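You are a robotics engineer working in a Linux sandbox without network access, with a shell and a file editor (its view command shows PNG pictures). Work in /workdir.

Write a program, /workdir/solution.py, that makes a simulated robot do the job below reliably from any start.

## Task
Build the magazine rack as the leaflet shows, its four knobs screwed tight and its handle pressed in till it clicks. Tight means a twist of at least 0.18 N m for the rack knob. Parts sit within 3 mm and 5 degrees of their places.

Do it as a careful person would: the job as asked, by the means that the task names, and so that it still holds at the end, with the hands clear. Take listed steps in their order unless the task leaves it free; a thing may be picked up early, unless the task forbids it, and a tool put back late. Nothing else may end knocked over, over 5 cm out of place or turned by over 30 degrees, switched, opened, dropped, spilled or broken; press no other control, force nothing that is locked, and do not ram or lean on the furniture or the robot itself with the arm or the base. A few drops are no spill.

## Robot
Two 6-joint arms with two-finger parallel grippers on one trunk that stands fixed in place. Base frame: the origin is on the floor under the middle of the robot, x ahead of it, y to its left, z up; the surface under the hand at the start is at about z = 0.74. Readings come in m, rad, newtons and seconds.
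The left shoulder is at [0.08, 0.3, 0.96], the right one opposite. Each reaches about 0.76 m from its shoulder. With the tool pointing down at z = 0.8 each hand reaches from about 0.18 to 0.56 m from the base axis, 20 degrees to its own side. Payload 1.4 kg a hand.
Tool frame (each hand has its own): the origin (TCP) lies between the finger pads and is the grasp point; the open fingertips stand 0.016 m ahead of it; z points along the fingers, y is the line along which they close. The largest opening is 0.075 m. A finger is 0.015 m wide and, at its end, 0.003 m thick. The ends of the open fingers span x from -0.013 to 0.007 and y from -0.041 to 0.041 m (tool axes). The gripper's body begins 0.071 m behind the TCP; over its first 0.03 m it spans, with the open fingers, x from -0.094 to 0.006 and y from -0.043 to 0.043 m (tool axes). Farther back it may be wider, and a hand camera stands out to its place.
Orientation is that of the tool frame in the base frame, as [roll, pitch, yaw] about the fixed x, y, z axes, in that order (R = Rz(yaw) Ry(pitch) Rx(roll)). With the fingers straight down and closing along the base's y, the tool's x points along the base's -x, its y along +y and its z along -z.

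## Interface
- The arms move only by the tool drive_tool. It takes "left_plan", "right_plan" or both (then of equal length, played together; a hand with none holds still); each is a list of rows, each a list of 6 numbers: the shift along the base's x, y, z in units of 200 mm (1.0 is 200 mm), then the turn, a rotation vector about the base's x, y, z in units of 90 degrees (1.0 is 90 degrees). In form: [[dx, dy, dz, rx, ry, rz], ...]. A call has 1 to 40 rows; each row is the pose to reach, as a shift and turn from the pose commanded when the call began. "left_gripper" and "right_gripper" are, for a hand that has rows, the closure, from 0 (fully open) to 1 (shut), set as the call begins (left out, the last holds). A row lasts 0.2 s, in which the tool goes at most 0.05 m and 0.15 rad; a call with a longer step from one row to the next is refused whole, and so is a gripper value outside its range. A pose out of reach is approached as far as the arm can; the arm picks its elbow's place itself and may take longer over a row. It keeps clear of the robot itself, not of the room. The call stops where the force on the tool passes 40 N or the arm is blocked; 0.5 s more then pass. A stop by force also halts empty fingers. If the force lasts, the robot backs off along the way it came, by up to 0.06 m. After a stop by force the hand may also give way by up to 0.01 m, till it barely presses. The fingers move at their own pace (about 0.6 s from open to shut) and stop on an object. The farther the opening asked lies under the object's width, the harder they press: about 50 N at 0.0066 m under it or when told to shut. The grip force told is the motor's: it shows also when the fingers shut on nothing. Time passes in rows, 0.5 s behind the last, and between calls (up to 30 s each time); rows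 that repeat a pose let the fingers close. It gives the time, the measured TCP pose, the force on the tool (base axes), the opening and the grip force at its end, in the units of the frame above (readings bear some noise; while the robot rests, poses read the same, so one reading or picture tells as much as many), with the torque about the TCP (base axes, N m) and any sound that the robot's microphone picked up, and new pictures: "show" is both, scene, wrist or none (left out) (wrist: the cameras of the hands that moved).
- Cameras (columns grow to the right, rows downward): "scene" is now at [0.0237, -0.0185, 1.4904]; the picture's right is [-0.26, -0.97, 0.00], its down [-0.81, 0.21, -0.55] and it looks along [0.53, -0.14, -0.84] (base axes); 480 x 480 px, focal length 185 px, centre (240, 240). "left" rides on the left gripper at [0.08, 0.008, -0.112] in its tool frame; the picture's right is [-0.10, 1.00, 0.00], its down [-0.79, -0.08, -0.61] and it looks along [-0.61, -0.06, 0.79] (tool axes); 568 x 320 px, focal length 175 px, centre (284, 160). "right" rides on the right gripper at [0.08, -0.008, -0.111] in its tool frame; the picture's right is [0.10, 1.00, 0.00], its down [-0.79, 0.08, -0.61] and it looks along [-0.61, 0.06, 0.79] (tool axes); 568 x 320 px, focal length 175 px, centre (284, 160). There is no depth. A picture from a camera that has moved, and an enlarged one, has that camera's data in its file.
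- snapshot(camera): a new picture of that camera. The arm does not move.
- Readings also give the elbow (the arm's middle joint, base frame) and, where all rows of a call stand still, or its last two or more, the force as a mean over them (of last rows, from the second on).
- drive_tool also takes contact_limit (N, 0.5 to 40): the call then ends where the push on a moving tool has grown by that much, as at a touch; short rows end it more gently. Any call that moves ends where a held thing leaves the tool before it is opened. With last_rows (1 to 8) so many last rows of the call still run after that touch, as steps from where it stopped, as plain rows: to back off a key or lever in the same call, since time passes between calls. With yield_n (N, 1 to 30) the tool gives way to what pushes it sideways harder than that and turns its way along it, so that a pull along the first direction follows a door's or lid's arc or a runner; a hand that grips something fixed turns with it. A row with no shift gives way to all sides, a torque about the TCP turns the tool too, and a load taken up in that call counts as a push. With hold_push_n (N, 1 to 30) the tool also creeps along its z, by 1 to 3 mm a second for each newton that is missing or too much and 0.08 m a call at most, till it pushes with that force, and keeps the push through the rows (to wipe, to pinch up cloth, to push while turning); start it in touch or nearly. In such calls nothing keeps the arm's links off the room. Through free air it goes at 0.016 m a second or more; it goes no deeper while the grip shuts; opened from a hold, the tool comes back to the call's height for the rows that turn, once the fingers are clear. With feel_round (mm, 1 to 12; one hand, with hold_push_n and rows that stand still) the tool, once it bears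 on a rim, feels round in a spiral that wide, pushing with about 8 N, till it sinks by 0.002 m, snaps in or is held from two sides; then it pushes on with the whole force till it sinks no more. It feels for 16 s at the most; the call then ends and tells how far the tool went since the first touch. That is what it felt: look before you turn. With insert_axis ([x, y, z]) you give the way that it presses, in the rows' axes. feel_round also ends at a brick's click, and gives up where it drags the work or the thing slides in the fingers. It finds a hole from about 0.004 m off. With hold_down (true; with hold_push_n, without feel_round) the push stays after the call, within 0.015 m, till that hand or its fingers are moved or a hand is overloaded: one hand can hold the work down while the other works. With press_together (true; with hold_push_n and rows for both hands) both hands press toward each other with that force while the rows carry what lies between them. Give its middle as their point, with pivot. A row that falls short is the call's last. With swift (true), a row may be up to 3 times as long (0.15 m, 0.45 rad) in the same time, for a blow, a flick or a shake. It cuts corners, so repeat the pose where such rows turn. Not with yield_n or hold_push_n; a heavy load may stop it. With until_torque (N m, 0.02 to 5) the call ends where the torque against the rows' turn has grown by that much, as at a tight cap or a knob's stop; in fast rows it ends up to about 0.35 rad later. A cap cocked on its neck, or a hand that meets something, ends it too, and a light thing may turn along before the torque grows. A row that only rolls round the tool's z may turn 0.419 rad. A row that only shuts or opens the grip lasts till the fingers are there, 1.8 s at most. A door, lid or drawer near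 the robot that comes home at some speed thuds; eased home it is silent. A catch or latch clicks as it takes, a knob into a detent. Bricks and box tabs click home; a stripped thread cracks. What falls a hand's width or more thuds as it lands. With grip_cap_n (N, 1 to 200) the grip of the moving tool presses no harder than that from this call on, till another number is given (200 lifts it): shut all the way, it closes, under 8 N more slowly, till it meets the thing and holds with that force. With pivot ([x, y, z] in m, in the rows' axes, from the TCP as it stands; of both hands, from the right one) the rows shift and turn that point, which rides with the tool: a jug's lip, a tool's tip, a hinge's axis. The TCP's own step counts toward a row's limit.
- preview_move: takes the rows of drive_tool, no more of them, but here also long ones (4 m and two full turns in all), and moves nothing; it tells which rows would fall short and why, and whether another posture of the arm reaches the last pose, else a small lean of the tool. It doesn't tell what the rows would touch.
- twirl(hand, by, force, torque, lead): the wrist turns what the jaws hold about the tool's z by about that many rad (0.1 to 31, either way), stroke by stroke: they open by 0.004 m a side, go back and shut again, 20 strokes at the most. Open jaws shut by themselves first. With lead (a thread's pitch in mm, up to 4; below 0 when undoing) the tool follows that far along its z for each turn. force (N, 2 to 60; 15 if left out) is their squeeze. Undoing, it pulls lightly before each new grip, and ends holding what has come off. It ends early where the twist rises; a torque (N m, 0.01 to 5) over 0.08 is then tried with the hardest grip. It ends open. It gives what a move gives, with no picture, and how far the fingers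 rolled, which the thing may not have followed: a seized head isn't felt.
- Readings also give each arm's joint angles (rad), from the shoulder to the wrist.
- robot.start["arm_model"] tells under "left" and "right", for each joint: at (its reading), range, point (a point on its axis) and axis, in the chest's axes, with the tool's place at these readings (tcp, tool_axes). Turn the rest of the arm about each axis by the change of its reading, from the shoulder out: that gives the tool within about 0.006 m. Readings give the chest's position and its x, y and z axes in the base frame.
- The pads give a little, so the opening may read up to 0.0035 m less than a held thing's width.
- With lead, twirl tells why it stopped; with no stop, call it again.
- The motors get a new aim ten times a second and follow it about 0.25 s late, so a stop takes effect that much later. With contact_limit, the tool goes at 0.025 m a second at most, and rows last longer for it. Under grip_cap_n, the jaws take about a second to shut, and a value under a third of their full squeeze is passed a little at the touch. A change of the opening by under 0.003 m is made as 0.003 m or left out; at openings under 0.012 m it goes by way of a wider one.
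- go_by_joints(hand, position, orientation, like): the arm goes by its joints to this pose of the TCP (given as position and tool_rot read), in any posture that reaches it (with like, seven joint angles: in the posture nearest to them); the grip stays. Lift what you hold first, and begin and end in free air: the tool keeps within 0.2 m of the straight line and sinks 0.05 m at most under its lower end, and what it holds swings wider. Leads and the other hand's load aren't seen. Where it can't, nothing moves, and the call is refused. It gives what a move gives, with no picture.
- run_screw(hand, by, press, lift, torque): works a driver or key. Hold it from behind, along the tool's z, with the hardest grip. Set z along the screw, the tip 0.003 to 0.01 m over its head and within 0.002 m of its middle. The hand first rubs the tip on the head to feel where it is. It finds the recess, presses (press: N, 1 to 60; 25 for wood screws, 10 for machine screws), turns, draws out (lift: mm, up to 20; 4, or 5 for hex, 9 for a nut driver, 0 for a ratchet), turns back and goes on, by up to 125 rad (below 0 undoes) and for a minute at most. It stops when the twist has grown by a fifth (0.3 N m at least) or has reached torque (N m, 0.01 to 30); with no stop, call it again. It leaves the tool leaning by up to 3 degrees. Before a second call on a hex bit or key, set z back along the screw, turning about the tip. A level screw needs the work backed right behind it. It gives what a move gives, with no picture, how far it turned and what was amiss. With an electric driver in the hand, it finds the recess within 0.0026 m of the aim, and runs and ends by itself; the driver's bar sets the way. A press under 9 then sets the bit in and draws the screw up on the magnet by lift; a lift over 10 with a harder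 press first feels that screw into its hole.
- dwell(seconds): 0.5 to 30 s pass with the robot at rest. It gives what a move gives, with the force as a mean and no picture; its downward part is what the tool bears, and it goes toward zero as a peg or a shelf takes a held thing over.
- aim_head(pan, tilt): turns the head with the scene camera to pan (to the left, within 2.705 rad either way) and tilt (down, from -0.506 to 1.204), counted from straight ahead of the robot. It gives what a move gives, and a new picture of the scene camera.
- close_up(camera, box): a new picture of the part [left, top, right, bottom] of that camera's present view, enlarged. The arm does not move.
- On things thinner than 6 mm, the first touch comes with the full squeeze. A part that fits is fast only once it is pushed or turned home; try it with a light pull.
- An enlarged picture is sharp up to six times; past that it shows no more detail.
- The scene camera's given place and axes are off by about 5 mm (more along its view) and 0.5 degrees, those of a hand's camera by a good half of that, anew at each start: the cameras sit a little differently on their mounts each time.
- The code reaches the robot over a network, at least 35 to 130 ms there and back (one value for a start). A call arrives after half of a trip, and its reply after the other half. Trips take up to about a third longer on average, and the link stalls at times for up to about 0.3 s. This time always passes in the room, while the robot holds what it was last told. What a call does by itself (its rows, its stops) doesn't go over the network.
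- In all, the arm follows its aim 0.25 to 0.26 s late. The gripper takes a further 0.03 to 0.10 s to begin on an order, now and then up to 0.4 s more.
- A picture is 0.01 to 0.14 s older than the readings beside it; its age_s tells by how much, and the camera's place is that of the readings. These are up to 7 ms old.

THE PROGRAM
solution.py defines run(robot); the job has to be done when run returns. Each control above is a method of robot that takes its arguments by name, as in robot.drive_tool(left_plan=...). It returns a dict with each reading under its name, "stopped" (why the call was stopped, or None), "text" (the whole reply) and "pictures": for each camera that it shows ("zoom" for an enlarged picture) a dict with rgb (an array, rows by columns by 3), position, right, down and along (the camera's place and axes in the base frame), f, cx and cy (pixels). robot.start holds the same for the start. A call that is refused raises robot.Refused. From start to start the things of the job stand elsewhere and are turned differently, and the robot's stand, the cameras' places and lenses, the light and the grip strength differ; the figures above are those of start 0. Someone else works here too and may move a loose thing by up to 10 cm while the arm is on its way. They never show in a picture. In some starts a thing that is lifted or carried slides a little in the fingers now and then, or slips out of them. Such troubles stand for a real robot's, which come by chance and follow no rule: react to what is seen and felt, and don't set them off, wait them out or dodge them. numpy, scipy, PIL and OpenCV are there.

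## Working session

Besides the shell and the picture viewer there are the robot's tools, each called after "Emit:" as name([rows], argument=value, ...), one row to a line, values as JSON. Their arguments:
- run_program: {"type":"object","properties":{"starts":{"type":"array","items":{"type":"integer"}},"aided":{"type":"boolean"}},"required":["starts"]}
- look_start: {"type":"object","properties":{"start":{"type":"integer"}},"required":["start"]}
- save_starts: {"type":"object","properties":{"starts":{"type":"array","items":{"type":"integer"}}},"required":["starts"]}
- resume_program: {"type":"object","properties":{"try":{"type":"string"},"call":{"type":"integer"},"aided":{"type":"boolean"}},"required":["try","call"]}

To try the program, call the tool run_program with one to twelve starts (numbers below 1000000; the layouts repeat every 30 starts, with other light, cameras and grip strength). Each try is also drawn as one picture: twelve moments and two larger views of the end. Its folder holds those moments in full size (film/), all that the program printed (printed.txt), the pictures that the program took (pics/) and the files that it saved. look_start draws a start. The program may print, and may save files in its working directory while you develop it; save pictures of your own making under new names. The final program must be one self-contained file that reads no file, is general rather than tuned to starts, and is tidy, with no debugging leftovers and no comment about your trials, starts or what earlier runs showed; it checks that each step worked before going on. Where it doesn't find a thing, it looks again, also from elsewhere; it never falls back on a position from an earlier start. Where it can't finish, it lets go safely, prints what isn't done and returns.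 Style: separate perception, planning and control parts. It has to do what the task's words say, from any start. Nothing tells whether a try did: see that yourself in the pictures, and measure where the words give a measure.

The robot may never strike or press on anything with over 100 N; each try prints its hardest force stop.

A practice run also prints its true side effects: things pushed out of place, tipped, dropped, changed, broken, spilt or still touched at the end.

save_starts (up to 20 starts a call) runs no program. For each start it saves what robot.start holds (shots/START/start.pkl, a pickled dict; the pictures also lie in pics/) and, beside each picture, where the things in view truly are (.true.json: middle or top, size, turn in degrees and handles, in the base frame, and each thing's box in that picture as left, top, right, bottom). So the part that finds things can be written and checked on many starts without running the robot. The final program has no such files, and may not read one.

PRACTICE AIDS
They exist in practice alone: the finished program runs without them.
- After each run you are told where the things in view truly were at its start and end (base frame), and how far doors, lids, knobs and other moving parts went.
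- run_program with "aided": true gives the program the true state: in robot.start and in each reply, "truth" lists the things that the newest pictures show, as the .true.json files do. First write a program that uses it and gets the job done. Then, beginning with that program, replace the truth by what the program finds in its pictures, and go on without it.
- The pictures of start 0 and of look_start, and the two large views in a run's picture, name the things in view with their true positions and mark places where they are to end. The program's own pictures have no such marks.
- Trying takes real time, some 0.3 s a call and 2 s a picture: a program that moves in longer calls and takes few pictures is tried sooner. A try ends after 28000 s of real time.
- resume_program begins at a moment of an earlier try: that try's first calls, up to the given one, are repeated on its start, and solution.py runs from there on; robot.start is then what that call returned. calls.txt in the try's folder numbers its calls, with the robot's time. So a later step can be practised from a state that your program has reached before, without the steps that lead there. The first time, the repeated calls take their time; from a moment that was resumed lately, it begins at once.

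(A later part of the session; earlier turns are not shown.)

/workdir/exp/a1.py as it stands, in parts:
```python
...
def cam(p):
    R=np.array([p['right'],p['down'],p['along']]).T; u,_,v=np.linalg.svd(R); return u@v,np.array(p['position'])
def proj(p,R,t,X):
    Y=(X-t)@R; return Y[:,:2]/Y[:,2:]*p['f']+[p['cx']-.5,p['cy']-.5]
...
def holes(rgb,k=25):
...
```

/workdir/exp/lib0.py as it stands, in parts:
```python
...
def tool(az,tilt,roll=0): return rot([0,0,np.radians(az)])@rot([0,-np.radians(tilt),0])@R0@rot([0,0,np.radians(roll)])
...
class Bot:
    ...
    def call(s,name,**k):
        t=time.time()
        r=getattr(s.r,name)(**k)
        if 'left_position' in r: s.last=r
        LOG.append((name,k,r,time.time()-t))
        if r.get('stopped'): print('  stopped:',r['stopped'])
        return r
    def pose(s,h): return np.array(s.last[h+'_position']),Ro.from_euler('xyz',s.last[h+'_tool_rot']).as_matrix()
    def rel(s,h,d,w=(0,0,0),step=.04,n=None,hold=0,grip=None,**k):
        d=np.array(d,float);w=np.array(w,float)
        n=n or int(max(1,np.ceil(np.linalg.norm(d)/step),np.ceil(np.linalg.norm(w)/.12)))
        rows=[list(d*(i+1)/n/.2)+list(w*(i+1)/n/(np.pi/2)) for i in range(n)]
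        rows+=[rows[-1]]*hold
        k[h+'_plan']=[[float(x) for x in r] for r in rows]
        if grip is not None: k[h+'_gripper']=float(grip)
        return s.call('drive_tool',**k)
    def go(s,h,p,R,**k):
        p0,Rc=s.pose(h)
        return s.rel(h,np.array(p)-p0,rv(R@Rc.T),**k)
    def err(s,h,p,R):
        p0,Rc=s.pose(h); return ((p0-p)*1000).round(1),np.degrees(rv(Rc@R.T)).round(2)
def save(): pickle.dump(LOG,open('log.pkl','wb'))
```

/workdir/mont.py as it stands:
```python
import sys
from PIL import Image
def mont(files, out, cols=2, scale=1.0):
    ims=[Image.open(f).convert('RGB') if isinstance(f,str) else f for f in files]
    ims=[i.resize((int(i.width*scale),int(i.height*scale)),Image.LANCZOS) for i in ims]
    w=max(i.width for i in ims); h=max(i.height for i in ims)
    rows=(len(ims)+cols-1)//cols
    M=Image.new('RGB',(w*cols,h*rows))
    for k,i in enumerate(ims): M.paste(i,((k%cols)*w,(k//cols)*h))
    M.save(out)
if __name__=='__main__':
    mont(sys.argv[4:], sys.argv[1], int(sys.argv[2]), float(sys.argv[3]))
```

View /workdir/pics/m1.png

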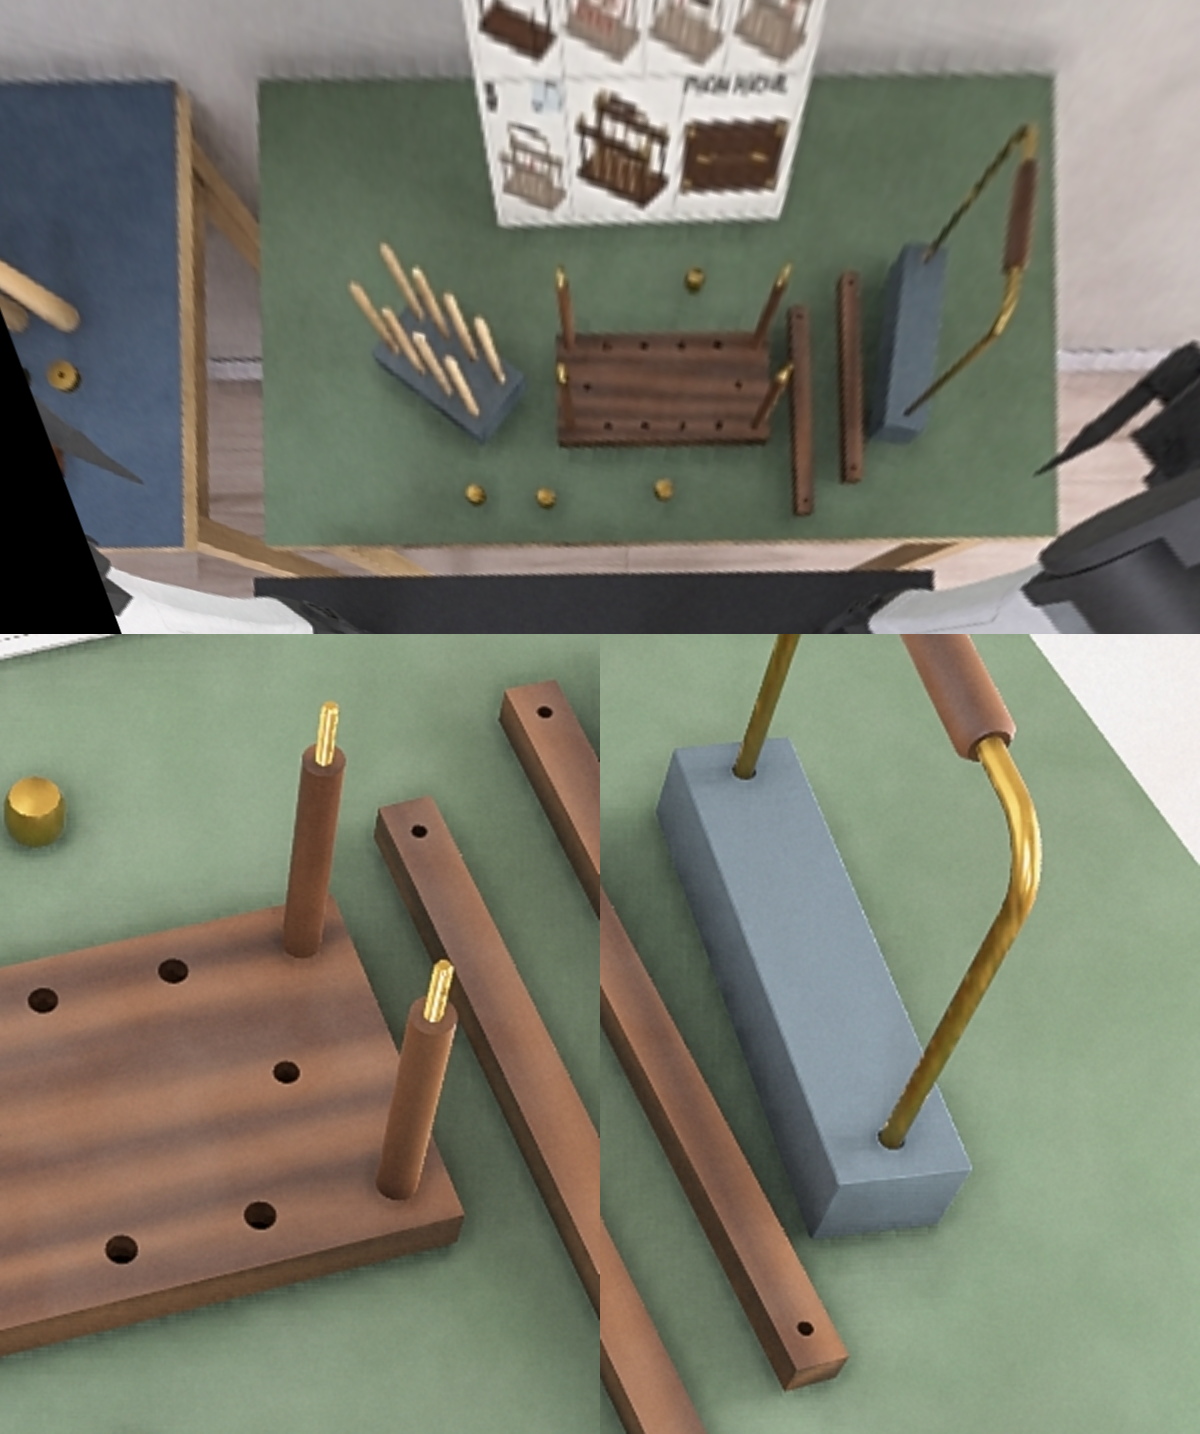

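```bash
cd /workdir && cat > exp/a2.py <<'EOF'
import sys; sys.path.insert(0,'exp')
from a1 import *
from scipy.ndimage import map_coordinates
import itertools
def rot(v): return Ro.from_rotvec(v).as_matrix()
names='H hx1 hx2 hy hr gx gr px py pr ptop sr'.split()
g0=np.array([.02,.027,.081,.058,.0065,.11,.0055,.135,.058,.008,.137,.003])
Rb=rot([0,0,-np.pi/2]); tb=np.array([.455,-.1,.74])
def samples(g,c):
    H,hx1,hx2,hy,hr,gx,gr,px,py,pr,ptop,sr=g
    P=[];N=[];K=[]
    a=np.arange(12)*np.pi/6; ring=np.c_[np.cos(a),np.sin(a),0*a]
    for x,y,r in [(x,y,hr) for x in(-hx2,-hx1,hx1,hx2) for y in(-hy,hy)]+[(gx,0,gr),(-gx,0,gr)]:
        P.append([x,y,H]+ring*r);N.append(np.cross([0,0,1],ring));K+=[0]*12
    cs=np.array([[1,1],[-1,1],[-1,-1],[1,-1]])*[.155,.078]
    for i in range(4):
        A,B=cs[i],cs[(i+1)%4];d=(B-A)/np.linalg.norm(B-A);n=np.array([d[1],-d[0]])
        z=0 if (c[:2]-A)@n>0 else H
        s=np.linspace(.05,.95,14)[:,None];P.append(np.c_[A+s*(B-A),np.full(14,z)]);N.append(np.tile([*d,0],(14,1)));K+=[1]*14
    for x in(-px,px):
        for y in(-py,py):
            v=c[:2]-[x,y];D=np.linalg.norm(v);v/=D;u=np.array([-v[1],v[0]])
            for r,z0,z1,n,k in((pr,.03,.13,8,2),(sr,.142,.162,4,3)):
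                for sg in(1,-1):
                    o=r*(v*r/D+sg*u*np.sqrt(max(0,1-(r/D)**2)))
                    P.append(np.c_[np.tile([x,y]+o,(n,1)),np.linspace(z0,z1,n)]);N.append(np.tile([0,0,sg],(n,1)));K+=[k]*n
            P.append([[*([x,y]-v*(sr-.0007)),.166]]*2);N.append([[*-u,0]]*2);K+=[3]*2
            for an in(-.9,-.7,.7,.9):
                w=-v*np.cos(an)+u*np.sin(an);P.append([[*([x,y]+w*pr),ptop]]);N.append([[-w[1],w[0],0]]);K+=[2]
    return np.vstack(P),np.vstack(N),np.array(K)
def measure(p,R,t,g,rng):
    P,T,K=samples(g,t);uv=proj(p,R,t,P);tg=proj(p,R,t,P+T*1e-4)-uv;tg/=np.linalg.norm(tg,axis=1)[:,None];n=np.c_[-tg[:,1],tg[:,0]]
    s=np.arange(-rng-1,rng+1.01,.25);im=cv2.GaussianBlur(p['rgb'].astype(np.float32),(0,0),.7)
    Q=uv[:,None]+n[:,None]*s[None,:,None]
    pr=np.stack([map_coordinates(im[...,c],[Q[...,1],Q[...,0]],order=3,mode='nearest') for c in range(3)],-1)
    d=pr[:,8:]-pr[:,:-8];s=s[4:-4]
    f=np.where((K==0)[:,None],d[...,0],np.where((K==3)[:,None],-(d[...,0]-d[...,2]),-(d[...,0]-d[...,1])))
    i=f.argmax(1).clip(1,len(s)-2);r=np.arange(len(i));a,b,c=f[r,i-1],f[r,i],f[r,i+1]
    off=s[i]+.25*(.5*(a-c)/np.minimum(a-2*b+c,-1e-6)).clip(-1,1)
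    h,w=im.shape[:2]
    ok=(b>np.where(K==0,18,12))&(abs(off)<rng-.3)&(uv>3).all(1)&(uv<[w-4,h-4]).all(1)&(((P-t)@R)[:,2]>.03)
    return uv+n*off[:,None],n,ok
V=[];last=None
for i,l in enumerate(L):
    if l[0]=='drive_tool': last=l[2]
    elif i in(4,5): V.append((l[2]['pictures']['zoom'],'scene',last))
    elif l[1]['camera']!='scene': V.append((l[2]['pictures'][l[1]['camera']],l[1]['camera'],last))
HP=np.array([(x,y,.02) for x in(-.081,-.027,.027,.081) for y in(-.058,.058)]+[(.11,0,.02),(-.11,0,.02)])
W=[]
for p,h,last in V:
    R,t=cam(p);R=Rb.T@R;t=Rb.T@(t-tb);R0,t0=R,t
    H=holes(p['rgb'],10)
    best=(0,R)
    for w in itertools.product(np.radians(np.arange(-7,7.1,.5)),np.radians(np.arange(-7,7.1,.5)),np.radians(np.arange(-6,6.1,1.5))):
        R1=R0@rot(w);uv=proj(p,R1,t,HP);sc=np.exp(-((uv[:,None]-H[None,:,:2])**2).sum(2).min(1)/20).sum()
        if sc>best[0]: best=(sc,R1)
    if best[0]<2.5: continue
    R=best[1]
    for rng in(5,5,4,4,3,3,2):
        m,n,ok=measure(p,R,t,g0,rng);P=samples(g0,t)[0]
        x=least_squares(lambda x:(((proj(p,R@rot(x[:3]),t+x[3:],P)-m)*n).sum(1))[ok],np.zeros(6),loss='cauchy',f_scale=rng/4).x
        R=R@rot(x[:3]);t=t+x[3:]
    W.append([p,h,last,R0,t0,R,t])
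g=g0.copy()
for rng in(3,2,2,1.5):
    M=[measure(w[0],w[5],w[6],g,rng) for w in W]
    def res(x):
        out=[]
        for k,(w,(m,n,ok)) in enumerate(zip(W,M)):
            y=x[12+6*k:18+6*k];out.append((((proj(w[0],w[5]@rot(y[:3]),w[6]+y[3:],samples(g+x[:12],w[6])[0])-m)*n).sum(1))[ok])
        return np.concatenate(out)
    s=least_squares(res,np.zeros(12+6*len(W)),loss='cauchy',f_scale=.3,max_nfev=15);x=s.x;g=g+x[:12]
    for k,w in enumerate(W): y=x[12+6*k:18+6*k];w[5]=w[5]@rot(y[:3]);w[6]=w[6]+y[3:]
    print(dict(zip(names,(g*1000).round(2).tolist())),np.median(abs(s.fun)))
for p,h,last,R0,t0,R,t in W:
    dR=Rb@R@R0.T@Rb.T
    if h=='scene': print(h,np.degrees(Ro.from_matrix(dR).as_rotvec()).round(2),(Rb@(t-t0)*1000).round(1));continue
    tcp=np.array(last[h+'_position']);true=tb+Rb@t+dR@(tcp-p['position'])
    Rt=Ro.from_euler('xyz',last[h+'_tool_rot']).as_matrix()
    w=np.degrees(Ro.from_matrix(dR).as_rotvec())
    print(h,'rot',w.round(2),'in tool',(Rt.T@w).round(2),'cam',(Rb@(t-t0)*1000).round(1),'tcp',((true-tcp)*1000).round(1),np.delete(last[h+'_joint angles'],2).round(2))
EOF
time python3 exp/a2.py
```

```text
{'H': 21.78, 'hx1': 26.98, 'hx2': 80.99, 'hy': 57.89, 'hr': 5.85, 'gx': 110.01, 'gr': 4.96, 'px': 134.93, 'py': 57.94, 'pr': 7.92, 'ptop': 134.92, 'sr': 3.07} 0.11842481157617991
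{'H': 22.15, 'hx1': 26.99, 'hx2': 80.97, 'hy': 58.0, 'hr': 5.87, 'gx': 109.98, 'gr': 4.98, 'px': 135.0, 'py': 57.98, 'pr': 7.92, 'ptop': 134.95, 'sr': 3.09} 0.10363180182183615
{'H': 22.13, 'hx1': 26.99, 'hx2': 80.97, 'hy': 58.0, 'hr': 5.87, 'gx': 109.97, 'gr': 4.98, 'px': 135.0, 'py': 57.97, 'pr': 7.92, 'ptop': 134.9, 'sr': 3.1} 0.10230731476485713
{'H': 22.06, 'hx1': 26.99, 'hx2': 80.96, 'hy': 58.0, 'hr': 5.87, 'gx': 109.97, 'gr': 4.97, 'px': 134.99, 'py': 57.97, 'pr': 7.92, 'ptop': 134.82, 'sr': 3.1} 0.10071584041046064
scene [-0.16  0.26 -0.68] [ 0.3 -1.2  2.7]
scene [-0.23  0.2  -0.73] [-0.2 -0.1  2. ]
left rot [-0.64  2.12 -1.2 ] in tool [2.03 1.21 0.87] cam [1.4 0.7 5.4] tcp [-3.7 -1.8  3.7] [ 0.64  0.25  1.53  1.19  1.56 -0.06]
left rot [ 0.12  1.83 -1.67] in tool [1.8  1.38 1.01] cam [2.  4.8 2. ] tcp [-2.8  2.7 -0.7] [0.78 0.47 1.38 0.85 1.57 0.  ]
left rot [ 0.09  1.52 -2.05] in tool [1.92 1.22 1.15] cam [ 2.7  7.9 -1.7] tcp [-1.8  4.6 -4.3] [0.74 0.6  1.24 0.69 1.6  0.03]
left rot [ 0.56  1.14 -2.02] in tool [1.7  1.16 1.22] cam [ 2.5  7.7 -3.9] tcp [-2.1  5.3 -6.5] [ 0.86  0.65  1.19  0.6   1.57 -0.01]
left rot [-1.08  1.61 -0.75] in tool [1.08 1.61 0.75] cam [1.8 3.1 3.2] tcp [-1.5 -0.   1.2] [0.68 0.71 1.03 1.41 1.57 0.68]
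left rot [-0.71  2.17 -0.78] in tool [ 2.17 -0.72  0.77] cam [ 2.4  3.1 -3.9] tcp [-2.9  1.8 -2.5] [ 0.82  0.69  1.05  1.39  1.57 -0.75]
right rot [ 1.19 -0.62  0.14] in tool [-0.9  -0.99 -0.13] cam [-0.8 -4.8 -8.9] tcp [ 0.4 -2.4 -7.4] [ 0.31  0.42  1.44  1.28  1.57 -0.04]
right rot [ 0.51 -0.35  0.78] in tool [-0.61 -0.53 -0.58] cam [ 1.4 -4.1 -8.4] tcp [ 1.  -2.1 -7.3] [0.48 0.41 1.46 0.83 1.59 0.04]
right rot [ 1.05 -1.01  0.43] in tool [ 0.8  -1.05 -0.75] cam [ 1.1  1.  -8.8] tcp [ 1.6  2.4 -6.8] [ 0.44  0.6   1.15  1.24  1.25 -1.11]
right rot [ 1.05 -0.27  0.42] in tool [-1.05 -0.26 -0.43] cam [-1.9 -3.3 -8.7] tcp [-1.4 -0.6 -8.1] [0.48 0.66 1.06 1.42 1.57 0.48]
real	0m37.382s
user	0m39.944s
sys	0m0.380s
```

```bash
cd /workdir && cat > exp/e2.py <<'EOF'
def run(robot):
    b=Bot(robot)
    for h,sg in (('left',1),('right',-1)):
        p,R=b.pose(h)
        r=b.go(h,[p[0]-.03,p[1],.98],tool(0,5))
    r=b.call('aim_head',pan=0.,tilt=1.05); S=r['pictures']['scene']
    def zoom(X,size=80):
        d=np.array(X)-S['position'];z=d@S['along'];u=S['cx']+S['f']*(d@S['right'])/z;v=S['cy']+S['f']*(d@S['down'])/z
        b.call('close_up',camera='scene',box=[int(u-size/2),int(v-size/2),int(u-size/2)+size,int(v-size/2)+size])
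    # gripper seen by the other hand
    b.go('right',[.30,-.16,1.06],tool(90,45));b.go('right',[.30,-.16,1.06],tool(90,45))
    for az,g in ((0,0),(-90,0),(-90,.85),(-150,.5)):
        b.go('left',[.30,.10,.97],tool(az,0),grip=g);b.go('left',[.30,.10,.97],tool(az,0))
        b.call('close_up',camera='right',box=[184,40,384,240]); zoom([.3,.1,1.05],110)
    # fingers over the table and a knob
    for g in (0,.5,.85):
        b.go('left',[.304,.178,.81],tool(-60,0),grip=g);b.go('left',[.304,.178,.81],tool(-60,0))
        r=b.call('close_up',camera='left',box=[160,70,420,270]); print(r['text'],r['pictures']['zoom']['rgb'].shape)
    b.go('left',[.304,.178,.80],tool(-90,30))
    r=b.call('close_up',camera='left',box=[240,70,335,160]); print(r['text'],r['pictures']['zoom']['rgb'].shape)
    b.go('left',[.304,.178,.93],tool(-60,20))
    b.go('left',[.38,.17,.92],tool(0,40),grip=0)
    r=b.call('close_up',camera='left',box=[240,80,345,140]); print(r['text'],r['pictures']['zoom']['rgb'].shape)
    b.go('left',[.35,.1,.97],tool(-35,20))
    b.go('right',[.35,-.235,.93],tool(0,40))
    r=b.call('close_up',camera='right',box=[235,70,335,135])
    h='left'
    p0,Ra=b.pose(h)
    for ax in range(3):
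        out=[]
        for s in (1,1,1,1,1,-1,-1,-1,-1,-1):
            b.rel(h,np.eye(3)[ax]*s*.0005); out.append(b.err(h,p0,Ra)[0].tolist())
        print('step',ax,out)
    for i in range(3):
        b.call('dwell',seconds=1.); print('dwell',*b.err(h,p0,Ra))
    for i in range(3):
        b.rel(h,[0,0,0]); print('zero',*b.err(h,p0,Ra))
    rng=np.random.default_rng(0)
    for mode in ('plain','hold','dither'):
      c=np.zeros(3)
      for i in range(7):
        t=rng.uniform(-.002,.002,3) if i<6 else np.zeros(3);d=t-c;c=t
        if mode=='dither':
            rows=[[float(x) for x in list((d+np.array([1,.3,1])*.003*a)/.2)+list(np.array([1,1,1])*a*.008)] for a in (1,-1,.7,-.7,.45,-.45,.25,-.25,0)]
            b.call('drive_tool',left_plan=rows)
        else: b.rel(h,d,hold=5 if mode=='hold' else 0)
        print(mode,*b.err(h,p0+t,Ra))
    save()
EOF
cat exp/lib0.py exp/e2.py > solution.py
```

```text
(no output)
```

Emit:
run_program(starts=[0], aided=true)

```text
start 0: the program ran to its end; ended at 104 s after 95 calls; force stops 0; side effects: none; picture: runs/004_start0/film.png
truly, at the start (base frame, m): magazine rack base middle [0.455, -0.1, 0.823], turned -90.0 degrees; spindle middle [0.506, 0.286, 0.817], turned -128.0 degrees; spindle middle [0.476, 0.248, 0.817], turned -128.0 degrees; spindle middle [0.447, 0.211, 0.817], turned -128.0 degrees; spindle middle [0.417, 0.173, 0.817], turned -128.0 degrees; spindle middle [0.553, 0.249, 0.817], turned -128.0 degrees; spindle middle [0.523, 0.211, 0.817], turned -128.0 degrees; spindle middle [0.494, 0.173, 0.817], turned -128.0 degrees; spindle middle [0.464, 0.136, 0.817], turned -128.0 degrees; rack rail middle [0.422, -0.305, 0.75], turned 1.0 degrees; rack rail middle [0.471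, -0.379, 0.75], turned 0.0 degrees; rack knob middle [0.304, 0.178, 0.751], turned 12.0 degrees; rack knob middle [0.298, 0.074, 0.751], turned 49.0 degrees; rack knob middle [0.309, -0.1, 0.751], turned 73.0 degrees; rack knob middle [0.619, -0.15, 0.751], turned -166.0 degrees; rack handle middle [0.509, -0.458, 0.861], turned -8.0 degrees
truly, at the end (base frame, m): magazine rack base middle [0.455, -0.1, 0.823], turned -90.0 degrees; spindle middle [0.506, 0.286, 0.817], turned -128.0 degrees; spindle middle [0.476, 0.248, 0.817], turned -128.0 degrees; spindle middle [0.447, 0.211, 0.817], turned -128.0 degrees; spindle middle [0.417, 0.173, 0.817], turned -128.0 degrees; spindle middle [0.553, 0.249, 0.817], turned -128.0 degrees; spindle middle [0.523, 0.211, 0.817], turned -128.0 degrees; spindle middle [0.494, 0.173, 0.817], turned -128.0 degrees; spindle middle [0.464, 0.136, 0.817], turned -128.0 degrees; rack rail middle [0.422, -0.305, 0.75], turned 1.0 degrees; rack rail middle [0.471, -0.379, 0.75], turned 0.0 degrees; rack knob middle [0.304, 0.178, 0.751], turned 12.0 degrees; rack knob middle [0.298, 0.074, 0.751], turned 49.0 degrees; rack knob middle [0.309, -0.1, 0.751], turned 73.0 degrees; rack knob middle [0.619, -0.15, 0.751], turned -166.0 degrees; rack handle middle [0.509, -0.458, 0.861], turned -8.0 degrees
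1.60 times; it has an f, cx and cy of its own (320, 568, 3)
1.60 times; it has an f, cx and cy of its own (320, 568, 3)
1.60 times; it has an f, cx and cy of its own (320, 568, 3)
3.56 times; it has an f, cx and cy of its own (320, 568, 3)
5.33 times; it has an f, cx and cy of its own (320, 568, 3)
step 0 [[0.9, 0.1, 0.4], [1.0, 0.1, 0.5], [1.5, -1.0, 1.0], [2.4, -1.0, 2.2], [2.4, -1.0, 2.2], [1.8, -1.2, 1.9], [1.7, -1.2, 1.8], [1.7, -1.2, 1.8], [0.3, -0.9, 1.0], [-0.2, -0.4, 0.5]]
step 1 [[0.0, 0.1, 0.6], [0.1, 0.1, 0.7], [0.1, 0.1, 0.7], [0.4, 1.2, 1.0], [0.5, 1.7, 0.6], [0.5, 1.7, 0.7], [0.1, 0.6, 1.1], [0.3, 0.3, 1.4], [0.3, 0.3, 1.4], [0.3, -0.7, 2.0]]
step 2 [[0.4, -0.7, 2.0], [0.8, -0.6, 2.7], [0.4, -0.6, 2.8], [0.5, -0.5, 3.8], [0.5, -0.5, 3.8], [0.5, -0.5, 3.9], [0.6, -0.4, 3.7], [0.6, -0.4, 3.7], [0.6, -0.2, 3.6], [0.6, -0.2, 3.5]]
dwell [ 0.5 -0.1  3.5] [ 0.29  0.42 -0.23]
dwell [ 0.5 -0.1  3.4] [ 0.29  0.42 -0.23]
dwell [ 0.4 -0.1  3.3] [ 0.29  0.42 -0.23]
zero [ 0.4 -0.1  3.3] [ 0.29  0.42 -0.23]
zero [ 0.4 -0.1  3.3] [ 0.29  0.42 -0.23]
zero [ 0.4 -0.1  3.3] [ 0.29  0.42 -0.23]
plain [-0.1  0.8  3.7] [ 0.39  0.57 -0.23]
plain [ 0.8 -0.2  2. ] [ 0.29  0.42 -0.23]
plain [-1.2  0.2  2.5] [ 0.33  0.47 -0.23]
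plain [-1.2 -0.3  3.5] [ 0.39  0.57 -0.17]
plain [-0.  -0.3  3.3] [ 0.26  0.38 -0.34]
plain [-0.4 -0.3  2. ] [ 0.49  0.71 -0.23]
plain [-1.5  0.5  2.3] [ 0.49  0.71 -0.34]
hold [0.  0.3 2.3] [ 0.46  0.66 -0.23]
hold [0.5 0.2 1.1] [ 0.33  0.47 -0.23]
hold [-0.3 -0.5  2.3] [ 0.23  0.33 -0.34]
hold [-0.1 -0.2  2.2] [ 0.32  0.47 -0.06]
hold [-1.   0.2  1.7] [ 0.46  0.66 -0.34]
hold [-1.1 -0.4  1.1] [ 0.46  0.66 -0.34]
hold [ 0.8 -1.3  1.9] [ 0.26  0.38 -0.34]
dither [ 1.  -1.2  2.3] [ 0.18  0.36 -0.36]
dither [-1.7 -1.1  0.3] [ 0.28  0.5  -0.42]
dither [-0.5 -2.1  0.9] [ 0.22  0.41 -0.31]
dither [-1.2 -0.9  0.4] [ 0.25  0.66 -0.29]
dither [-1.9 -1.  -0.5] [ 0.41  0.41 -0.42]
dither [-1.6  0.1  0.6] [ 0.27  0.51 -0.14]
dither [-0.1 -1.1  2.3] [ 0.13  0.4  -0.27]
```

```bash
cd /workdir; head -8 runs/004*/printed.txt; python3 mont.py pics/m1.png 4 1.0 $(ls runs/004_start0/pics/*_zoom.png | head -8);  python3 mont.py pics/m2.png 3 1.0 $(ls runs/004_start0/pics/*_zoom.png | tail -6)
```

```text
1.60 times; it has an f, cx and cy of its own (320, 568, 3)
1.60 times; it has an f, cx and cy of its own (320, 568, 3)
1.60 times; it has an f, cx and cy of its own (320, 568, 3)
3.56 times; it has an f, cx and cy of its own (320, 568, 3)
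5.33 times; it has an f, cx and cy of its own (320, 568, 3)
step 0 [[0.9, 0.1, 0.4], [1.0, 0.1, 0.5], [1.5, -1.0, 1.0], [2.4, -1.0, 2.2], [2.4, -1.0, 2.2], [1.8, -1.2, 1.9], [1.7, -1.2, 1.8], [1.7, -1.2, 1.8], [0.3, -0.9, 1.0], [-0.2, -0.4, 0.5]]
step 1 [[0.0, 0.1, 0.6], [0.1, 0.1, 0.7], [0.1, 0.1, 0.7], [0.4, 1.2, 1.0], [0.5, 1.7, 0.6], [0.5, 1.7, 0.7], [0.1, 0.6, 1.1], [0.3, 0.3, 1.4], [0.3, 0.3, 1.4], [0.3, -0.7, 2.0]]
step 2 [[0.4, -0.7, 2.0], [0.8, -0.6, 2.7], [0.4, -0.6, 2.8], [0.5, -0.5, 3.8], [0.5, -0.5, 3.8], [0.5, -0.5, 3.9], [0.6, -0.4, 3.7], [0.6, -0.4, 3.7], [0.6, -0.2, 3.6], [0.6, -0.2, 3.5]]
```

View /workdir/pics/m1.png

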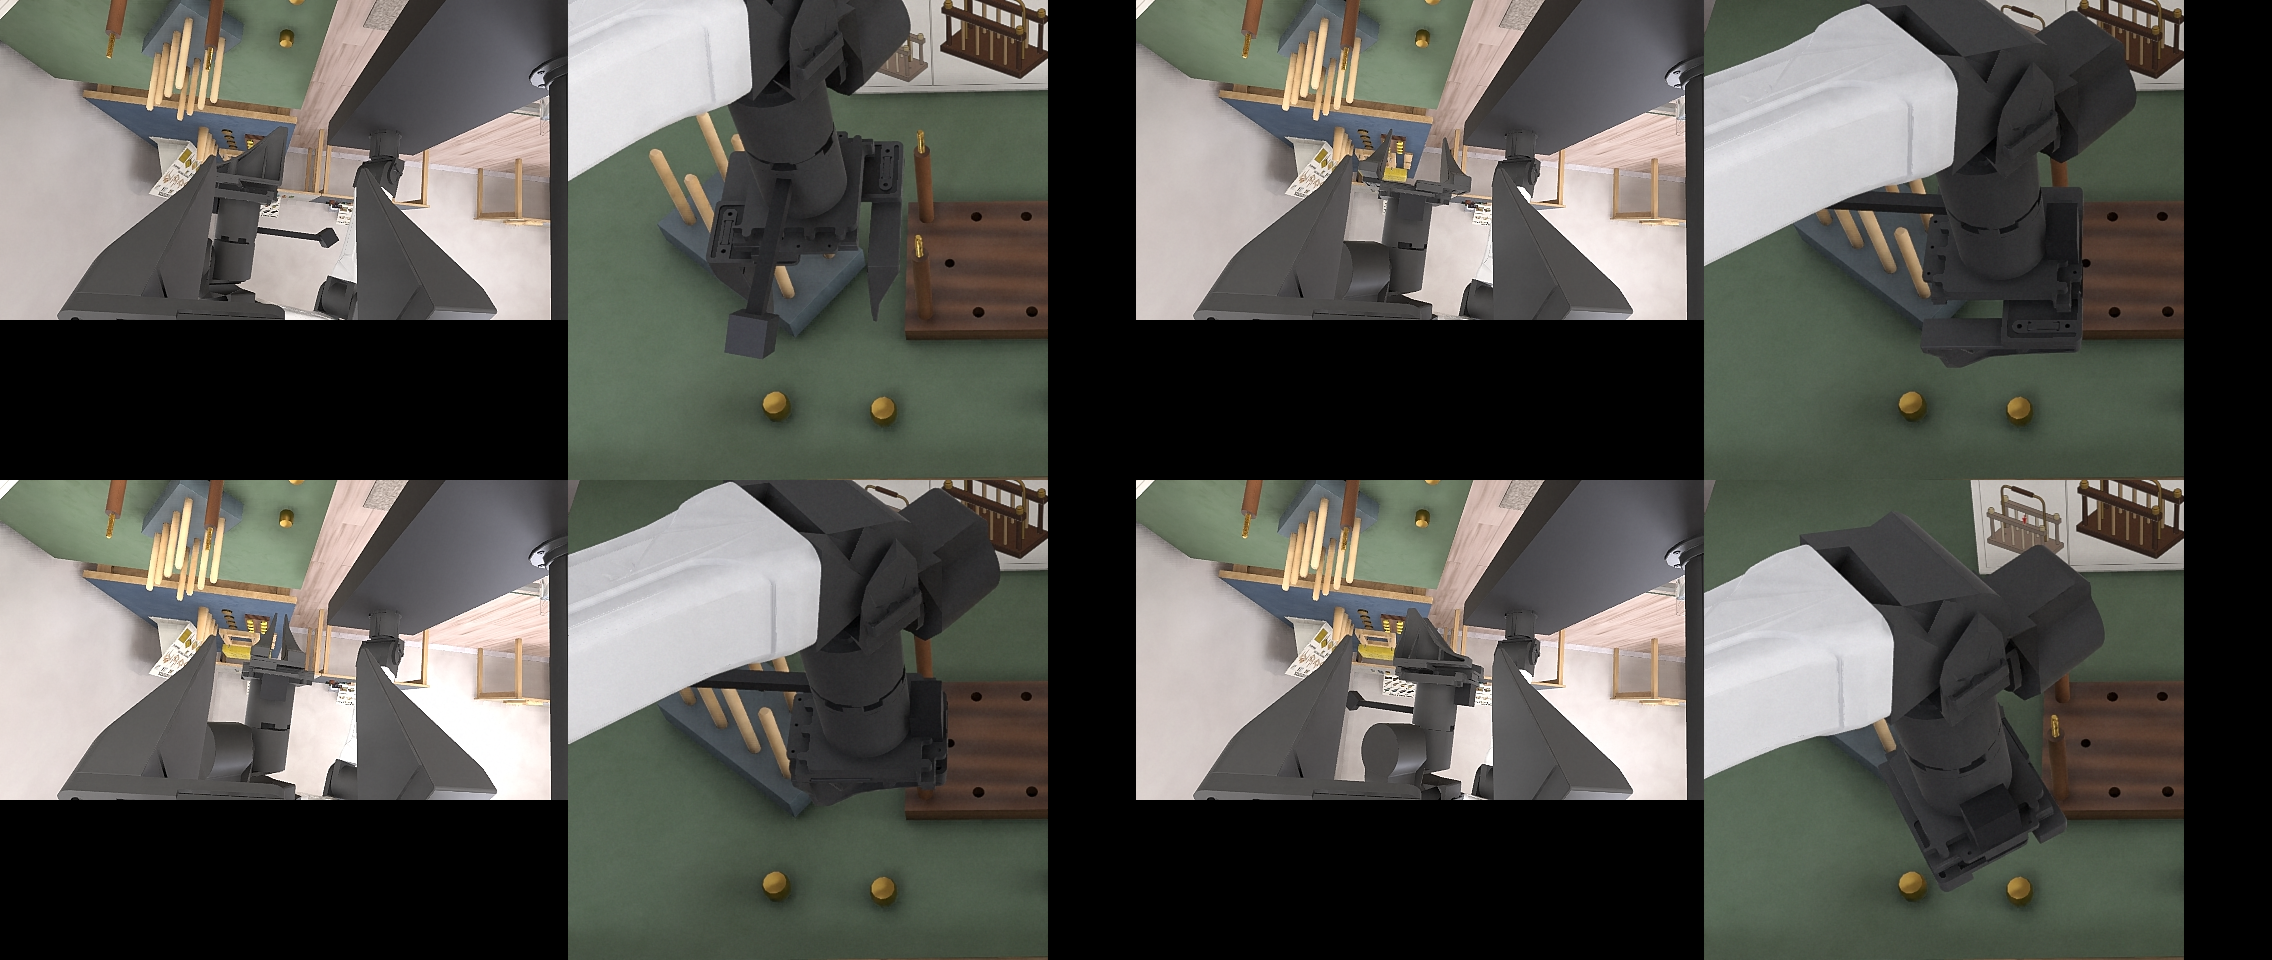

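View /workdir/pics/m2.png

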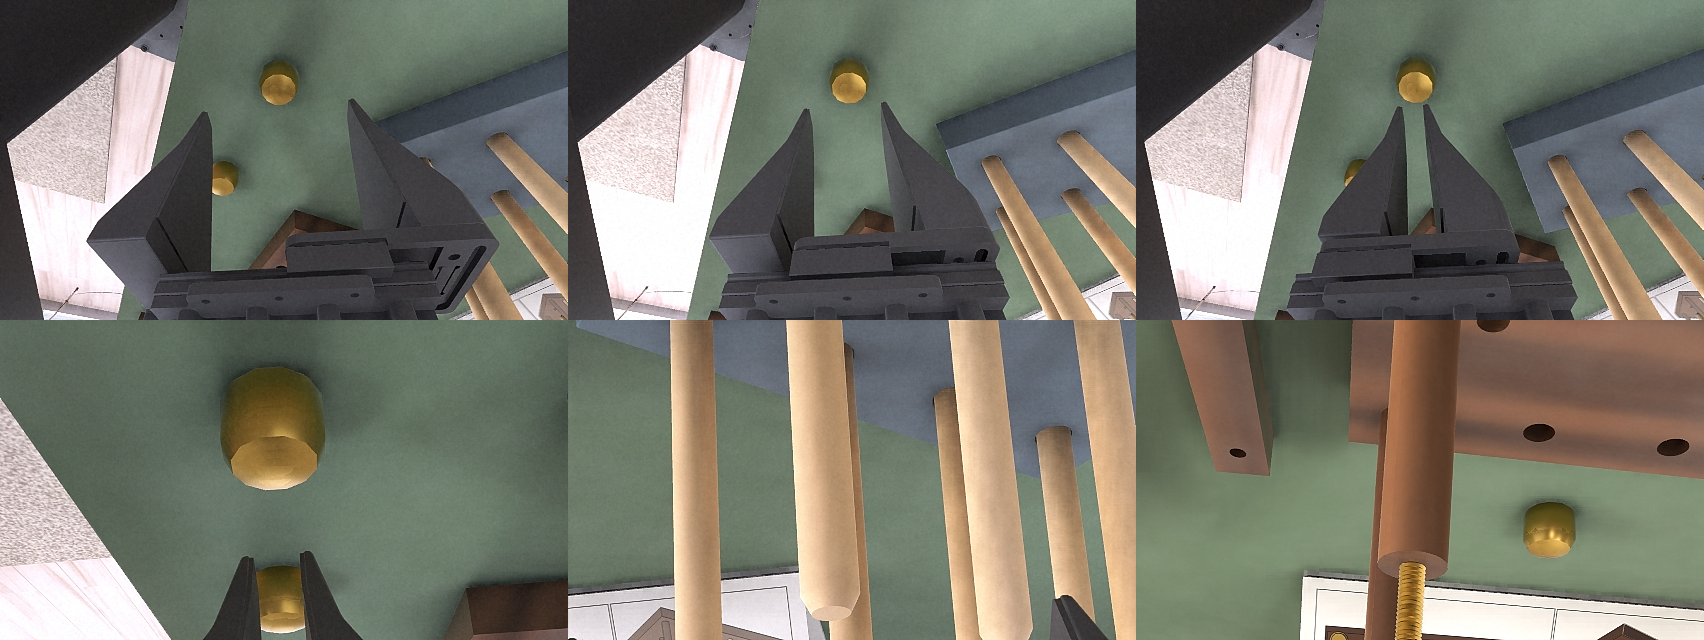

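```bash
cd /workdir && cat > exp/a3.py <<'EOF'
import pickle, numpy as np, cv2
from scipy.spatial.transform import Rotation as Ro
np.set_printoptions(suppress=True,precision=4,linewidth=160)
L=pickle.load(open('runs/004_start0/log.pkl','rb'))
V=[]
for l in L:
    if l[0]=='drive_tool': last=l[2]
    if l[0]=='close_up': V.append((l[2]['pictures']['zoom'],last))
def cam(p,last,h='left'):
    R=np.array([p['right'],p['down'],p['along']]).T; u,_,v=np.linalg.svd(R); R=u@v
    Rt=Ro.from_euler('xyz',last[h+'_tool_rot']).as_matrix()
    return Rt.T@R,Rt.T@(p['position']-last[h+'_position'])
if __name__=='__main__':
    ims=[]
    for p,last in V[8:11]:
        R,t=cam(p,last);print(R,t,last['left_width'],p['f'],p['cx'],p['cy'])
    print(*cam(*V[13],'right'))
    for p,last in (V[8],V[10]):
        im=(255*(p['rgb'][85:300,70:510]/255.)**.6).astype(np.uint8)
        im=cv2.resize(im,None,fx=3,fy=3,interpolation=cv2.INTER_CUBIC)
        ims.append(im)
    cv2.imwrite('pics/m1.png',np.vstack(ims)[...,::-1])
EOF
python3 exp/a3.py
```

```text
[[-0.0969 -0.7868 -0.6095]
 [ 0.9953 -0.0769 -0.0589]
 [-0.0005 -0.6124  0.7906]] [ 0.0804  0.008  -0.1108] 0.0751 279.5 274.4 144.0
[[-0.096  -0.7866 -0.61  ]
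 [ 0.9954 -0.0763 -0.0582]
 [-0.0008 -0.6127  0.7903]] [ 0.0806  0.0081 -0.1107] 0.0381 279.5 274.4 144.0
[[-0.0955 -0.7869 -0.6096]
 [ 0.9954 -0.0759 -0.058 ]
 [-0.0007 -0.6124  0.7906]] [ 0.0804  0.008  -0.1108] 0.0111 279.5 274.4 144.0
[[ 0.0977 -0.7866 -0.6096]
 [ 0.9952  0.0774  0.0596]
 [ 0.0003 -0.6125  0.7904]] [ 0.0793 -0.0078 -0.1123]
```

View /workdir/pics/m1.png

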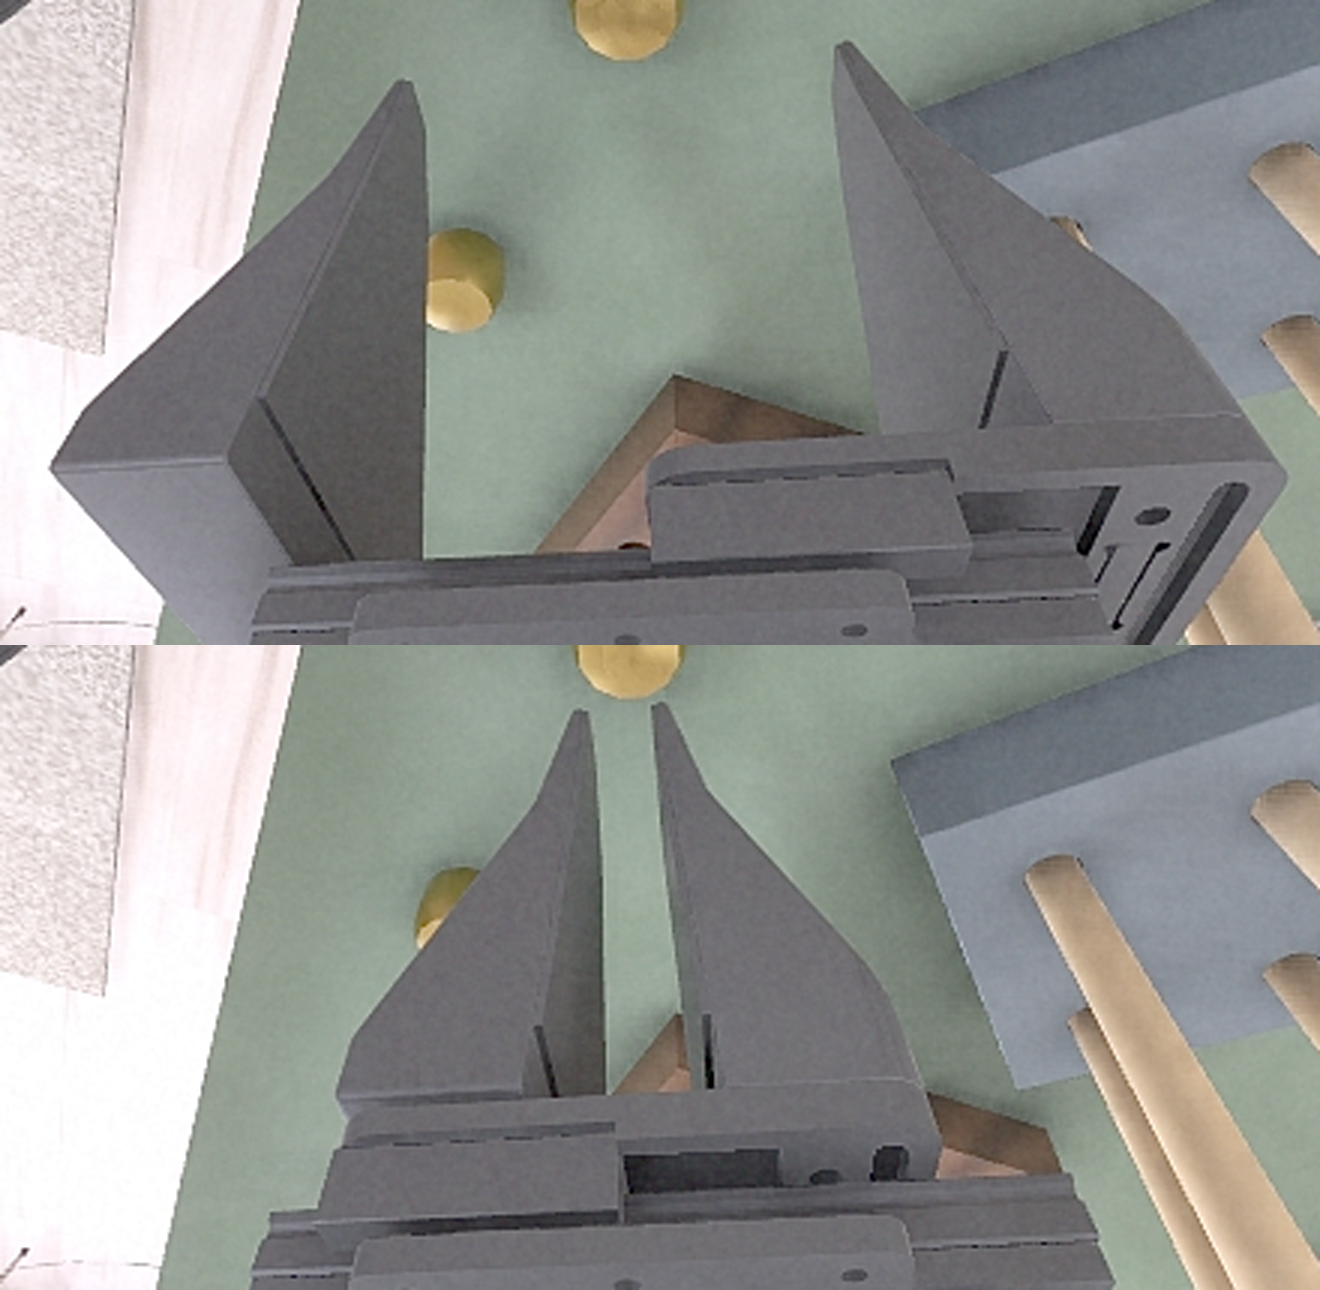

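```bash
cd /workdir && cat > exp/a4.py <<'EOF'
import sys; sys.path.insert(0,'exp')
from a3 import *
from scipy.ndimage import map_coordinates, gaussian_filter1d
s=np.arange(-.9,.9,.0005)
t0=np.array([.0805,.008,-.1108])
for phi in list(np.arange(28.5,31.1,.25))+[32,33,34,35,36,37,38,40,42,44,46,48,50,52,54,56,58]:
    E=[]
    for p,last in V[8:11]:
        R,t=cam(p,last);ph=np.radians(phi)
        D=np.c_[-np.sin(ph)+0*s,s,np.cos(ph)+0*s]@R;uv=D[:,:2]/D[:,2:]*p['f']+[p['cx']-.5,p['cy']-.5]
        pr=np.stack([gaussian_filter1d(map_coordinates(p['rgb'][...,c].astype(float),uv.T[::-1],order=1,mode='nearest'),4) for c in range(3)],1)
        m=(pr[:,1]-pr[:,0]<8)&(pr.sum(1)<270)&(abs(pr[:,2]-pr[:,0])<18)
        gr=np.linalg.norm(np.gradient(pr,axis=0),axis=1)
        c=np.searchsorted(s,-.055);e=[]
        for sg in(-1,1):
            i=c
            while 20<i<len(s)-20 and not m[i:i+sg*8:sg].all(): i+=sg
            j=i
            while 20<j<len(s)-20 and m[j:j+sg*8:sg].any(): j+=sg
            e+=[s[k-6+gr[k-6:k+7].argmax()] for k in(i,j)]
        E.append(e+[last['left_width']])
    E=np.array(E);w=E[:,4]
    rho=w/(E[:,2]-E[:,0]);yc=-(E[:,2]+E[:,0])/2*rho
    k=np.polyfit(E[:,3]-E[:,1],w,1);ki=np.polyfit((E[:,2]-E[:,0])[:2],w[:2],1)
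    f=lambda r:((t0[[0,2]]+r*np.array([-np.sin(ph),np.cos(ph)]))*1000).round(1)
    print(phi,'in',f(rho[0]),f(rho[1]),f(ki[0]),round(ki[1]*500,2),'yc',(yc*1000).round(2),'out',f(k[0]),'th',round(-k[1]*500,1))
EOF
python3 exp/a4.py 2>&1 | grep -v -i warn
```

```text
  rho=w/(E[:,2]-E[:,0]);yc=-(E[:,2]+E[:,0])/2*rho
28.5 in [ 57.7 -68.8] [ 69.  -89.7] [ 1388.3 -2519.4] 2193.14 yc [4.8 2.3 0.8] out [-337.5  659.1] th 671.2
28.75 in [ 40.8 -38.5] [ 68.7 -89.3] [ 108.1 -161.1] 63.7 yc [35.94  2.68  0.84] out [ 117.6 -178.4] th -72.6
29.0 in [ 47.3 -51. ] [ 68.4 -89. ] [ 122.1 -185.8] 84.63 yc [-7.15  3.05  0.98] out [ 133.6 -206.6] th -97.7
29.25 in [ 56.7 -68.3] [ 68.3 -89. ] [-1124.8  2041.4] -1862.4 yc [5.69 3.14 1.04] out [ 341.2 -576.3] th -437.4
29.5 in [ 56.2 -67.9] [ 68.1 -88.8] [-1134.1  2036.1] -1842.67 yc [6.42 3.34 1.1 ] out [-215.7  412.7] th 442.4
29.75 in [-3.6 36.4] [ 67.8 -88.6] [  98.  -141.4] 45.36 yc [38.57  3.75  1.1 ] out [ 104.4 -152.6] th -48.4
30.0 in [-67.  144.8] [ 8.3 14.2] [ 2027.9 -3483.7] 533.16 yc [48.47  6.21  5.92] out [-44.  104.8] th 8.3
30.25 in [ 4.7 19.2] [ 5.4 18. ] [ 4.  20.5] -0.36 yc [5.94 5.78 6.  ] out [ 6.3 16.4] th 3.1
30.5 in [ 4.2 18.7] [ 4.4 18.4] [ 4.  19.1] -0.09 yc [5.98 5.78 6.01] out [ 6.3 15.1] th 3.4
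30.75 in [ 3.5 18.7] [ 3.7 18.4] [ 3.3 19. ] -0.09 yc [5.99 5.75 6.01] out [ 6.2 14.1] th 3.6
31.0 in [ 2.5 19. ] [ 3.4 17.5] [ 1.6 20.5] -0.45 yc [5.91 5.73 5.93] out [ 6.5 12.3] th 3.7
32 in [-0.5 18.8] [ 1.8 15.2] [-2.9 22.7] -1.14 yc [5.92 5.24 5.86] out [6.2 8.1] th 4.7
33 in [-3.7 18.9] [ 0.1 13.1] [-8.1 25.6] -1.93 yc [5.92 4.8  6.02] out [6.2 3.6] th 5.5
34 in [-6.1 17.6] [-1.4 10.7] [-11.5  25.5] -2.33 yc [5.96 4.4  5.86] out [ 6.  -0.4] th 6.2
35 in [-7.8 15.3] [-1.7  6.5] [-15.1  25.7] -3.12 yc [5.92 4.01 5.78] out [ 20.4 -24.9] th 3.5
36 in [-9.6 13.2] [-1.8  2.5] [-19.3  26.5] -4.03 yc [5.98 3.64 6.02] out [ 16.3 -22.5] th 5.2
37 in [-11.6  11.5] [-2.4 -0.8] [-23.6  27.3] -4.85 yc [5.93 3.41 5.7 ] out [ 17.4 -27.1] th 6.1
38 in [-13.5   9.5] [-3.3 -3.6] [-27.   26.7] -5.38 yc [5.8  2.99 5.94] out [ 22.  -35.9] th 6.0
40 in [-17.    5.4] [-6.2 -7.5] [-31.4  22.6] -5.54 yc [5.84 3.07 5.78] out [  6.5 -22.6] th 13.3
42 in [-43.   26.3] [-14.1  -5.7] [-99.6  89.2] -17.21 yc [-1.29  4.49  5.62] out [-46.   29.7] th 31.1
44 in [-22.5  -4.1] [-15.  -11.9] [-31.5   5.2] -3.28 yc [5.97 4.13 5.21] out [  6.8 -34.5] th 18.0
46 in [-24.9  -9. ] [-23.7 -10.2] [-26.2  -7.8] -0.45 yc [5.97 5.65 5.15] out [  6.5 -39.3] th 20.3
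48 in [-28.4 -12.7] [-19.7 -20.6] [-39.   -3.2] -3.67 yc [5.82 4.21 4.92] out [  6.1 -43.8] th 22.5
50 in [-31.1 -17.2] [-27.8 -19.9] [-34.7 -14.1] -1.22 yc [5.72 5.55 4.79] out [  5.5 -47.9] th 24.4
52 in [-132.8   55.8] [-110.1   38.1] [-162.5   79. ] -5.23 yc [42.96 23.28  9.95] out [-62.9   1.3] th 28.3
54 in [-167.   69.] [-162.2   65.5] [-172.1   72.7] -0.78 yc [53.61 33.75   inf] out [ 12.1 -61.1] th -3.8
56 in [-948.6  583.3] [-inf  inf] [-426.5  231.2] 19.05 yc [64.24   inf   inf] out [ 31.6 -77.8] th 0.6
58 in [-798.   438.1] [-inf  inf] [-352.3  159.6] 19.05 yc [83.13   inf   inf] out [-99.8   1.9] th 58.2
```

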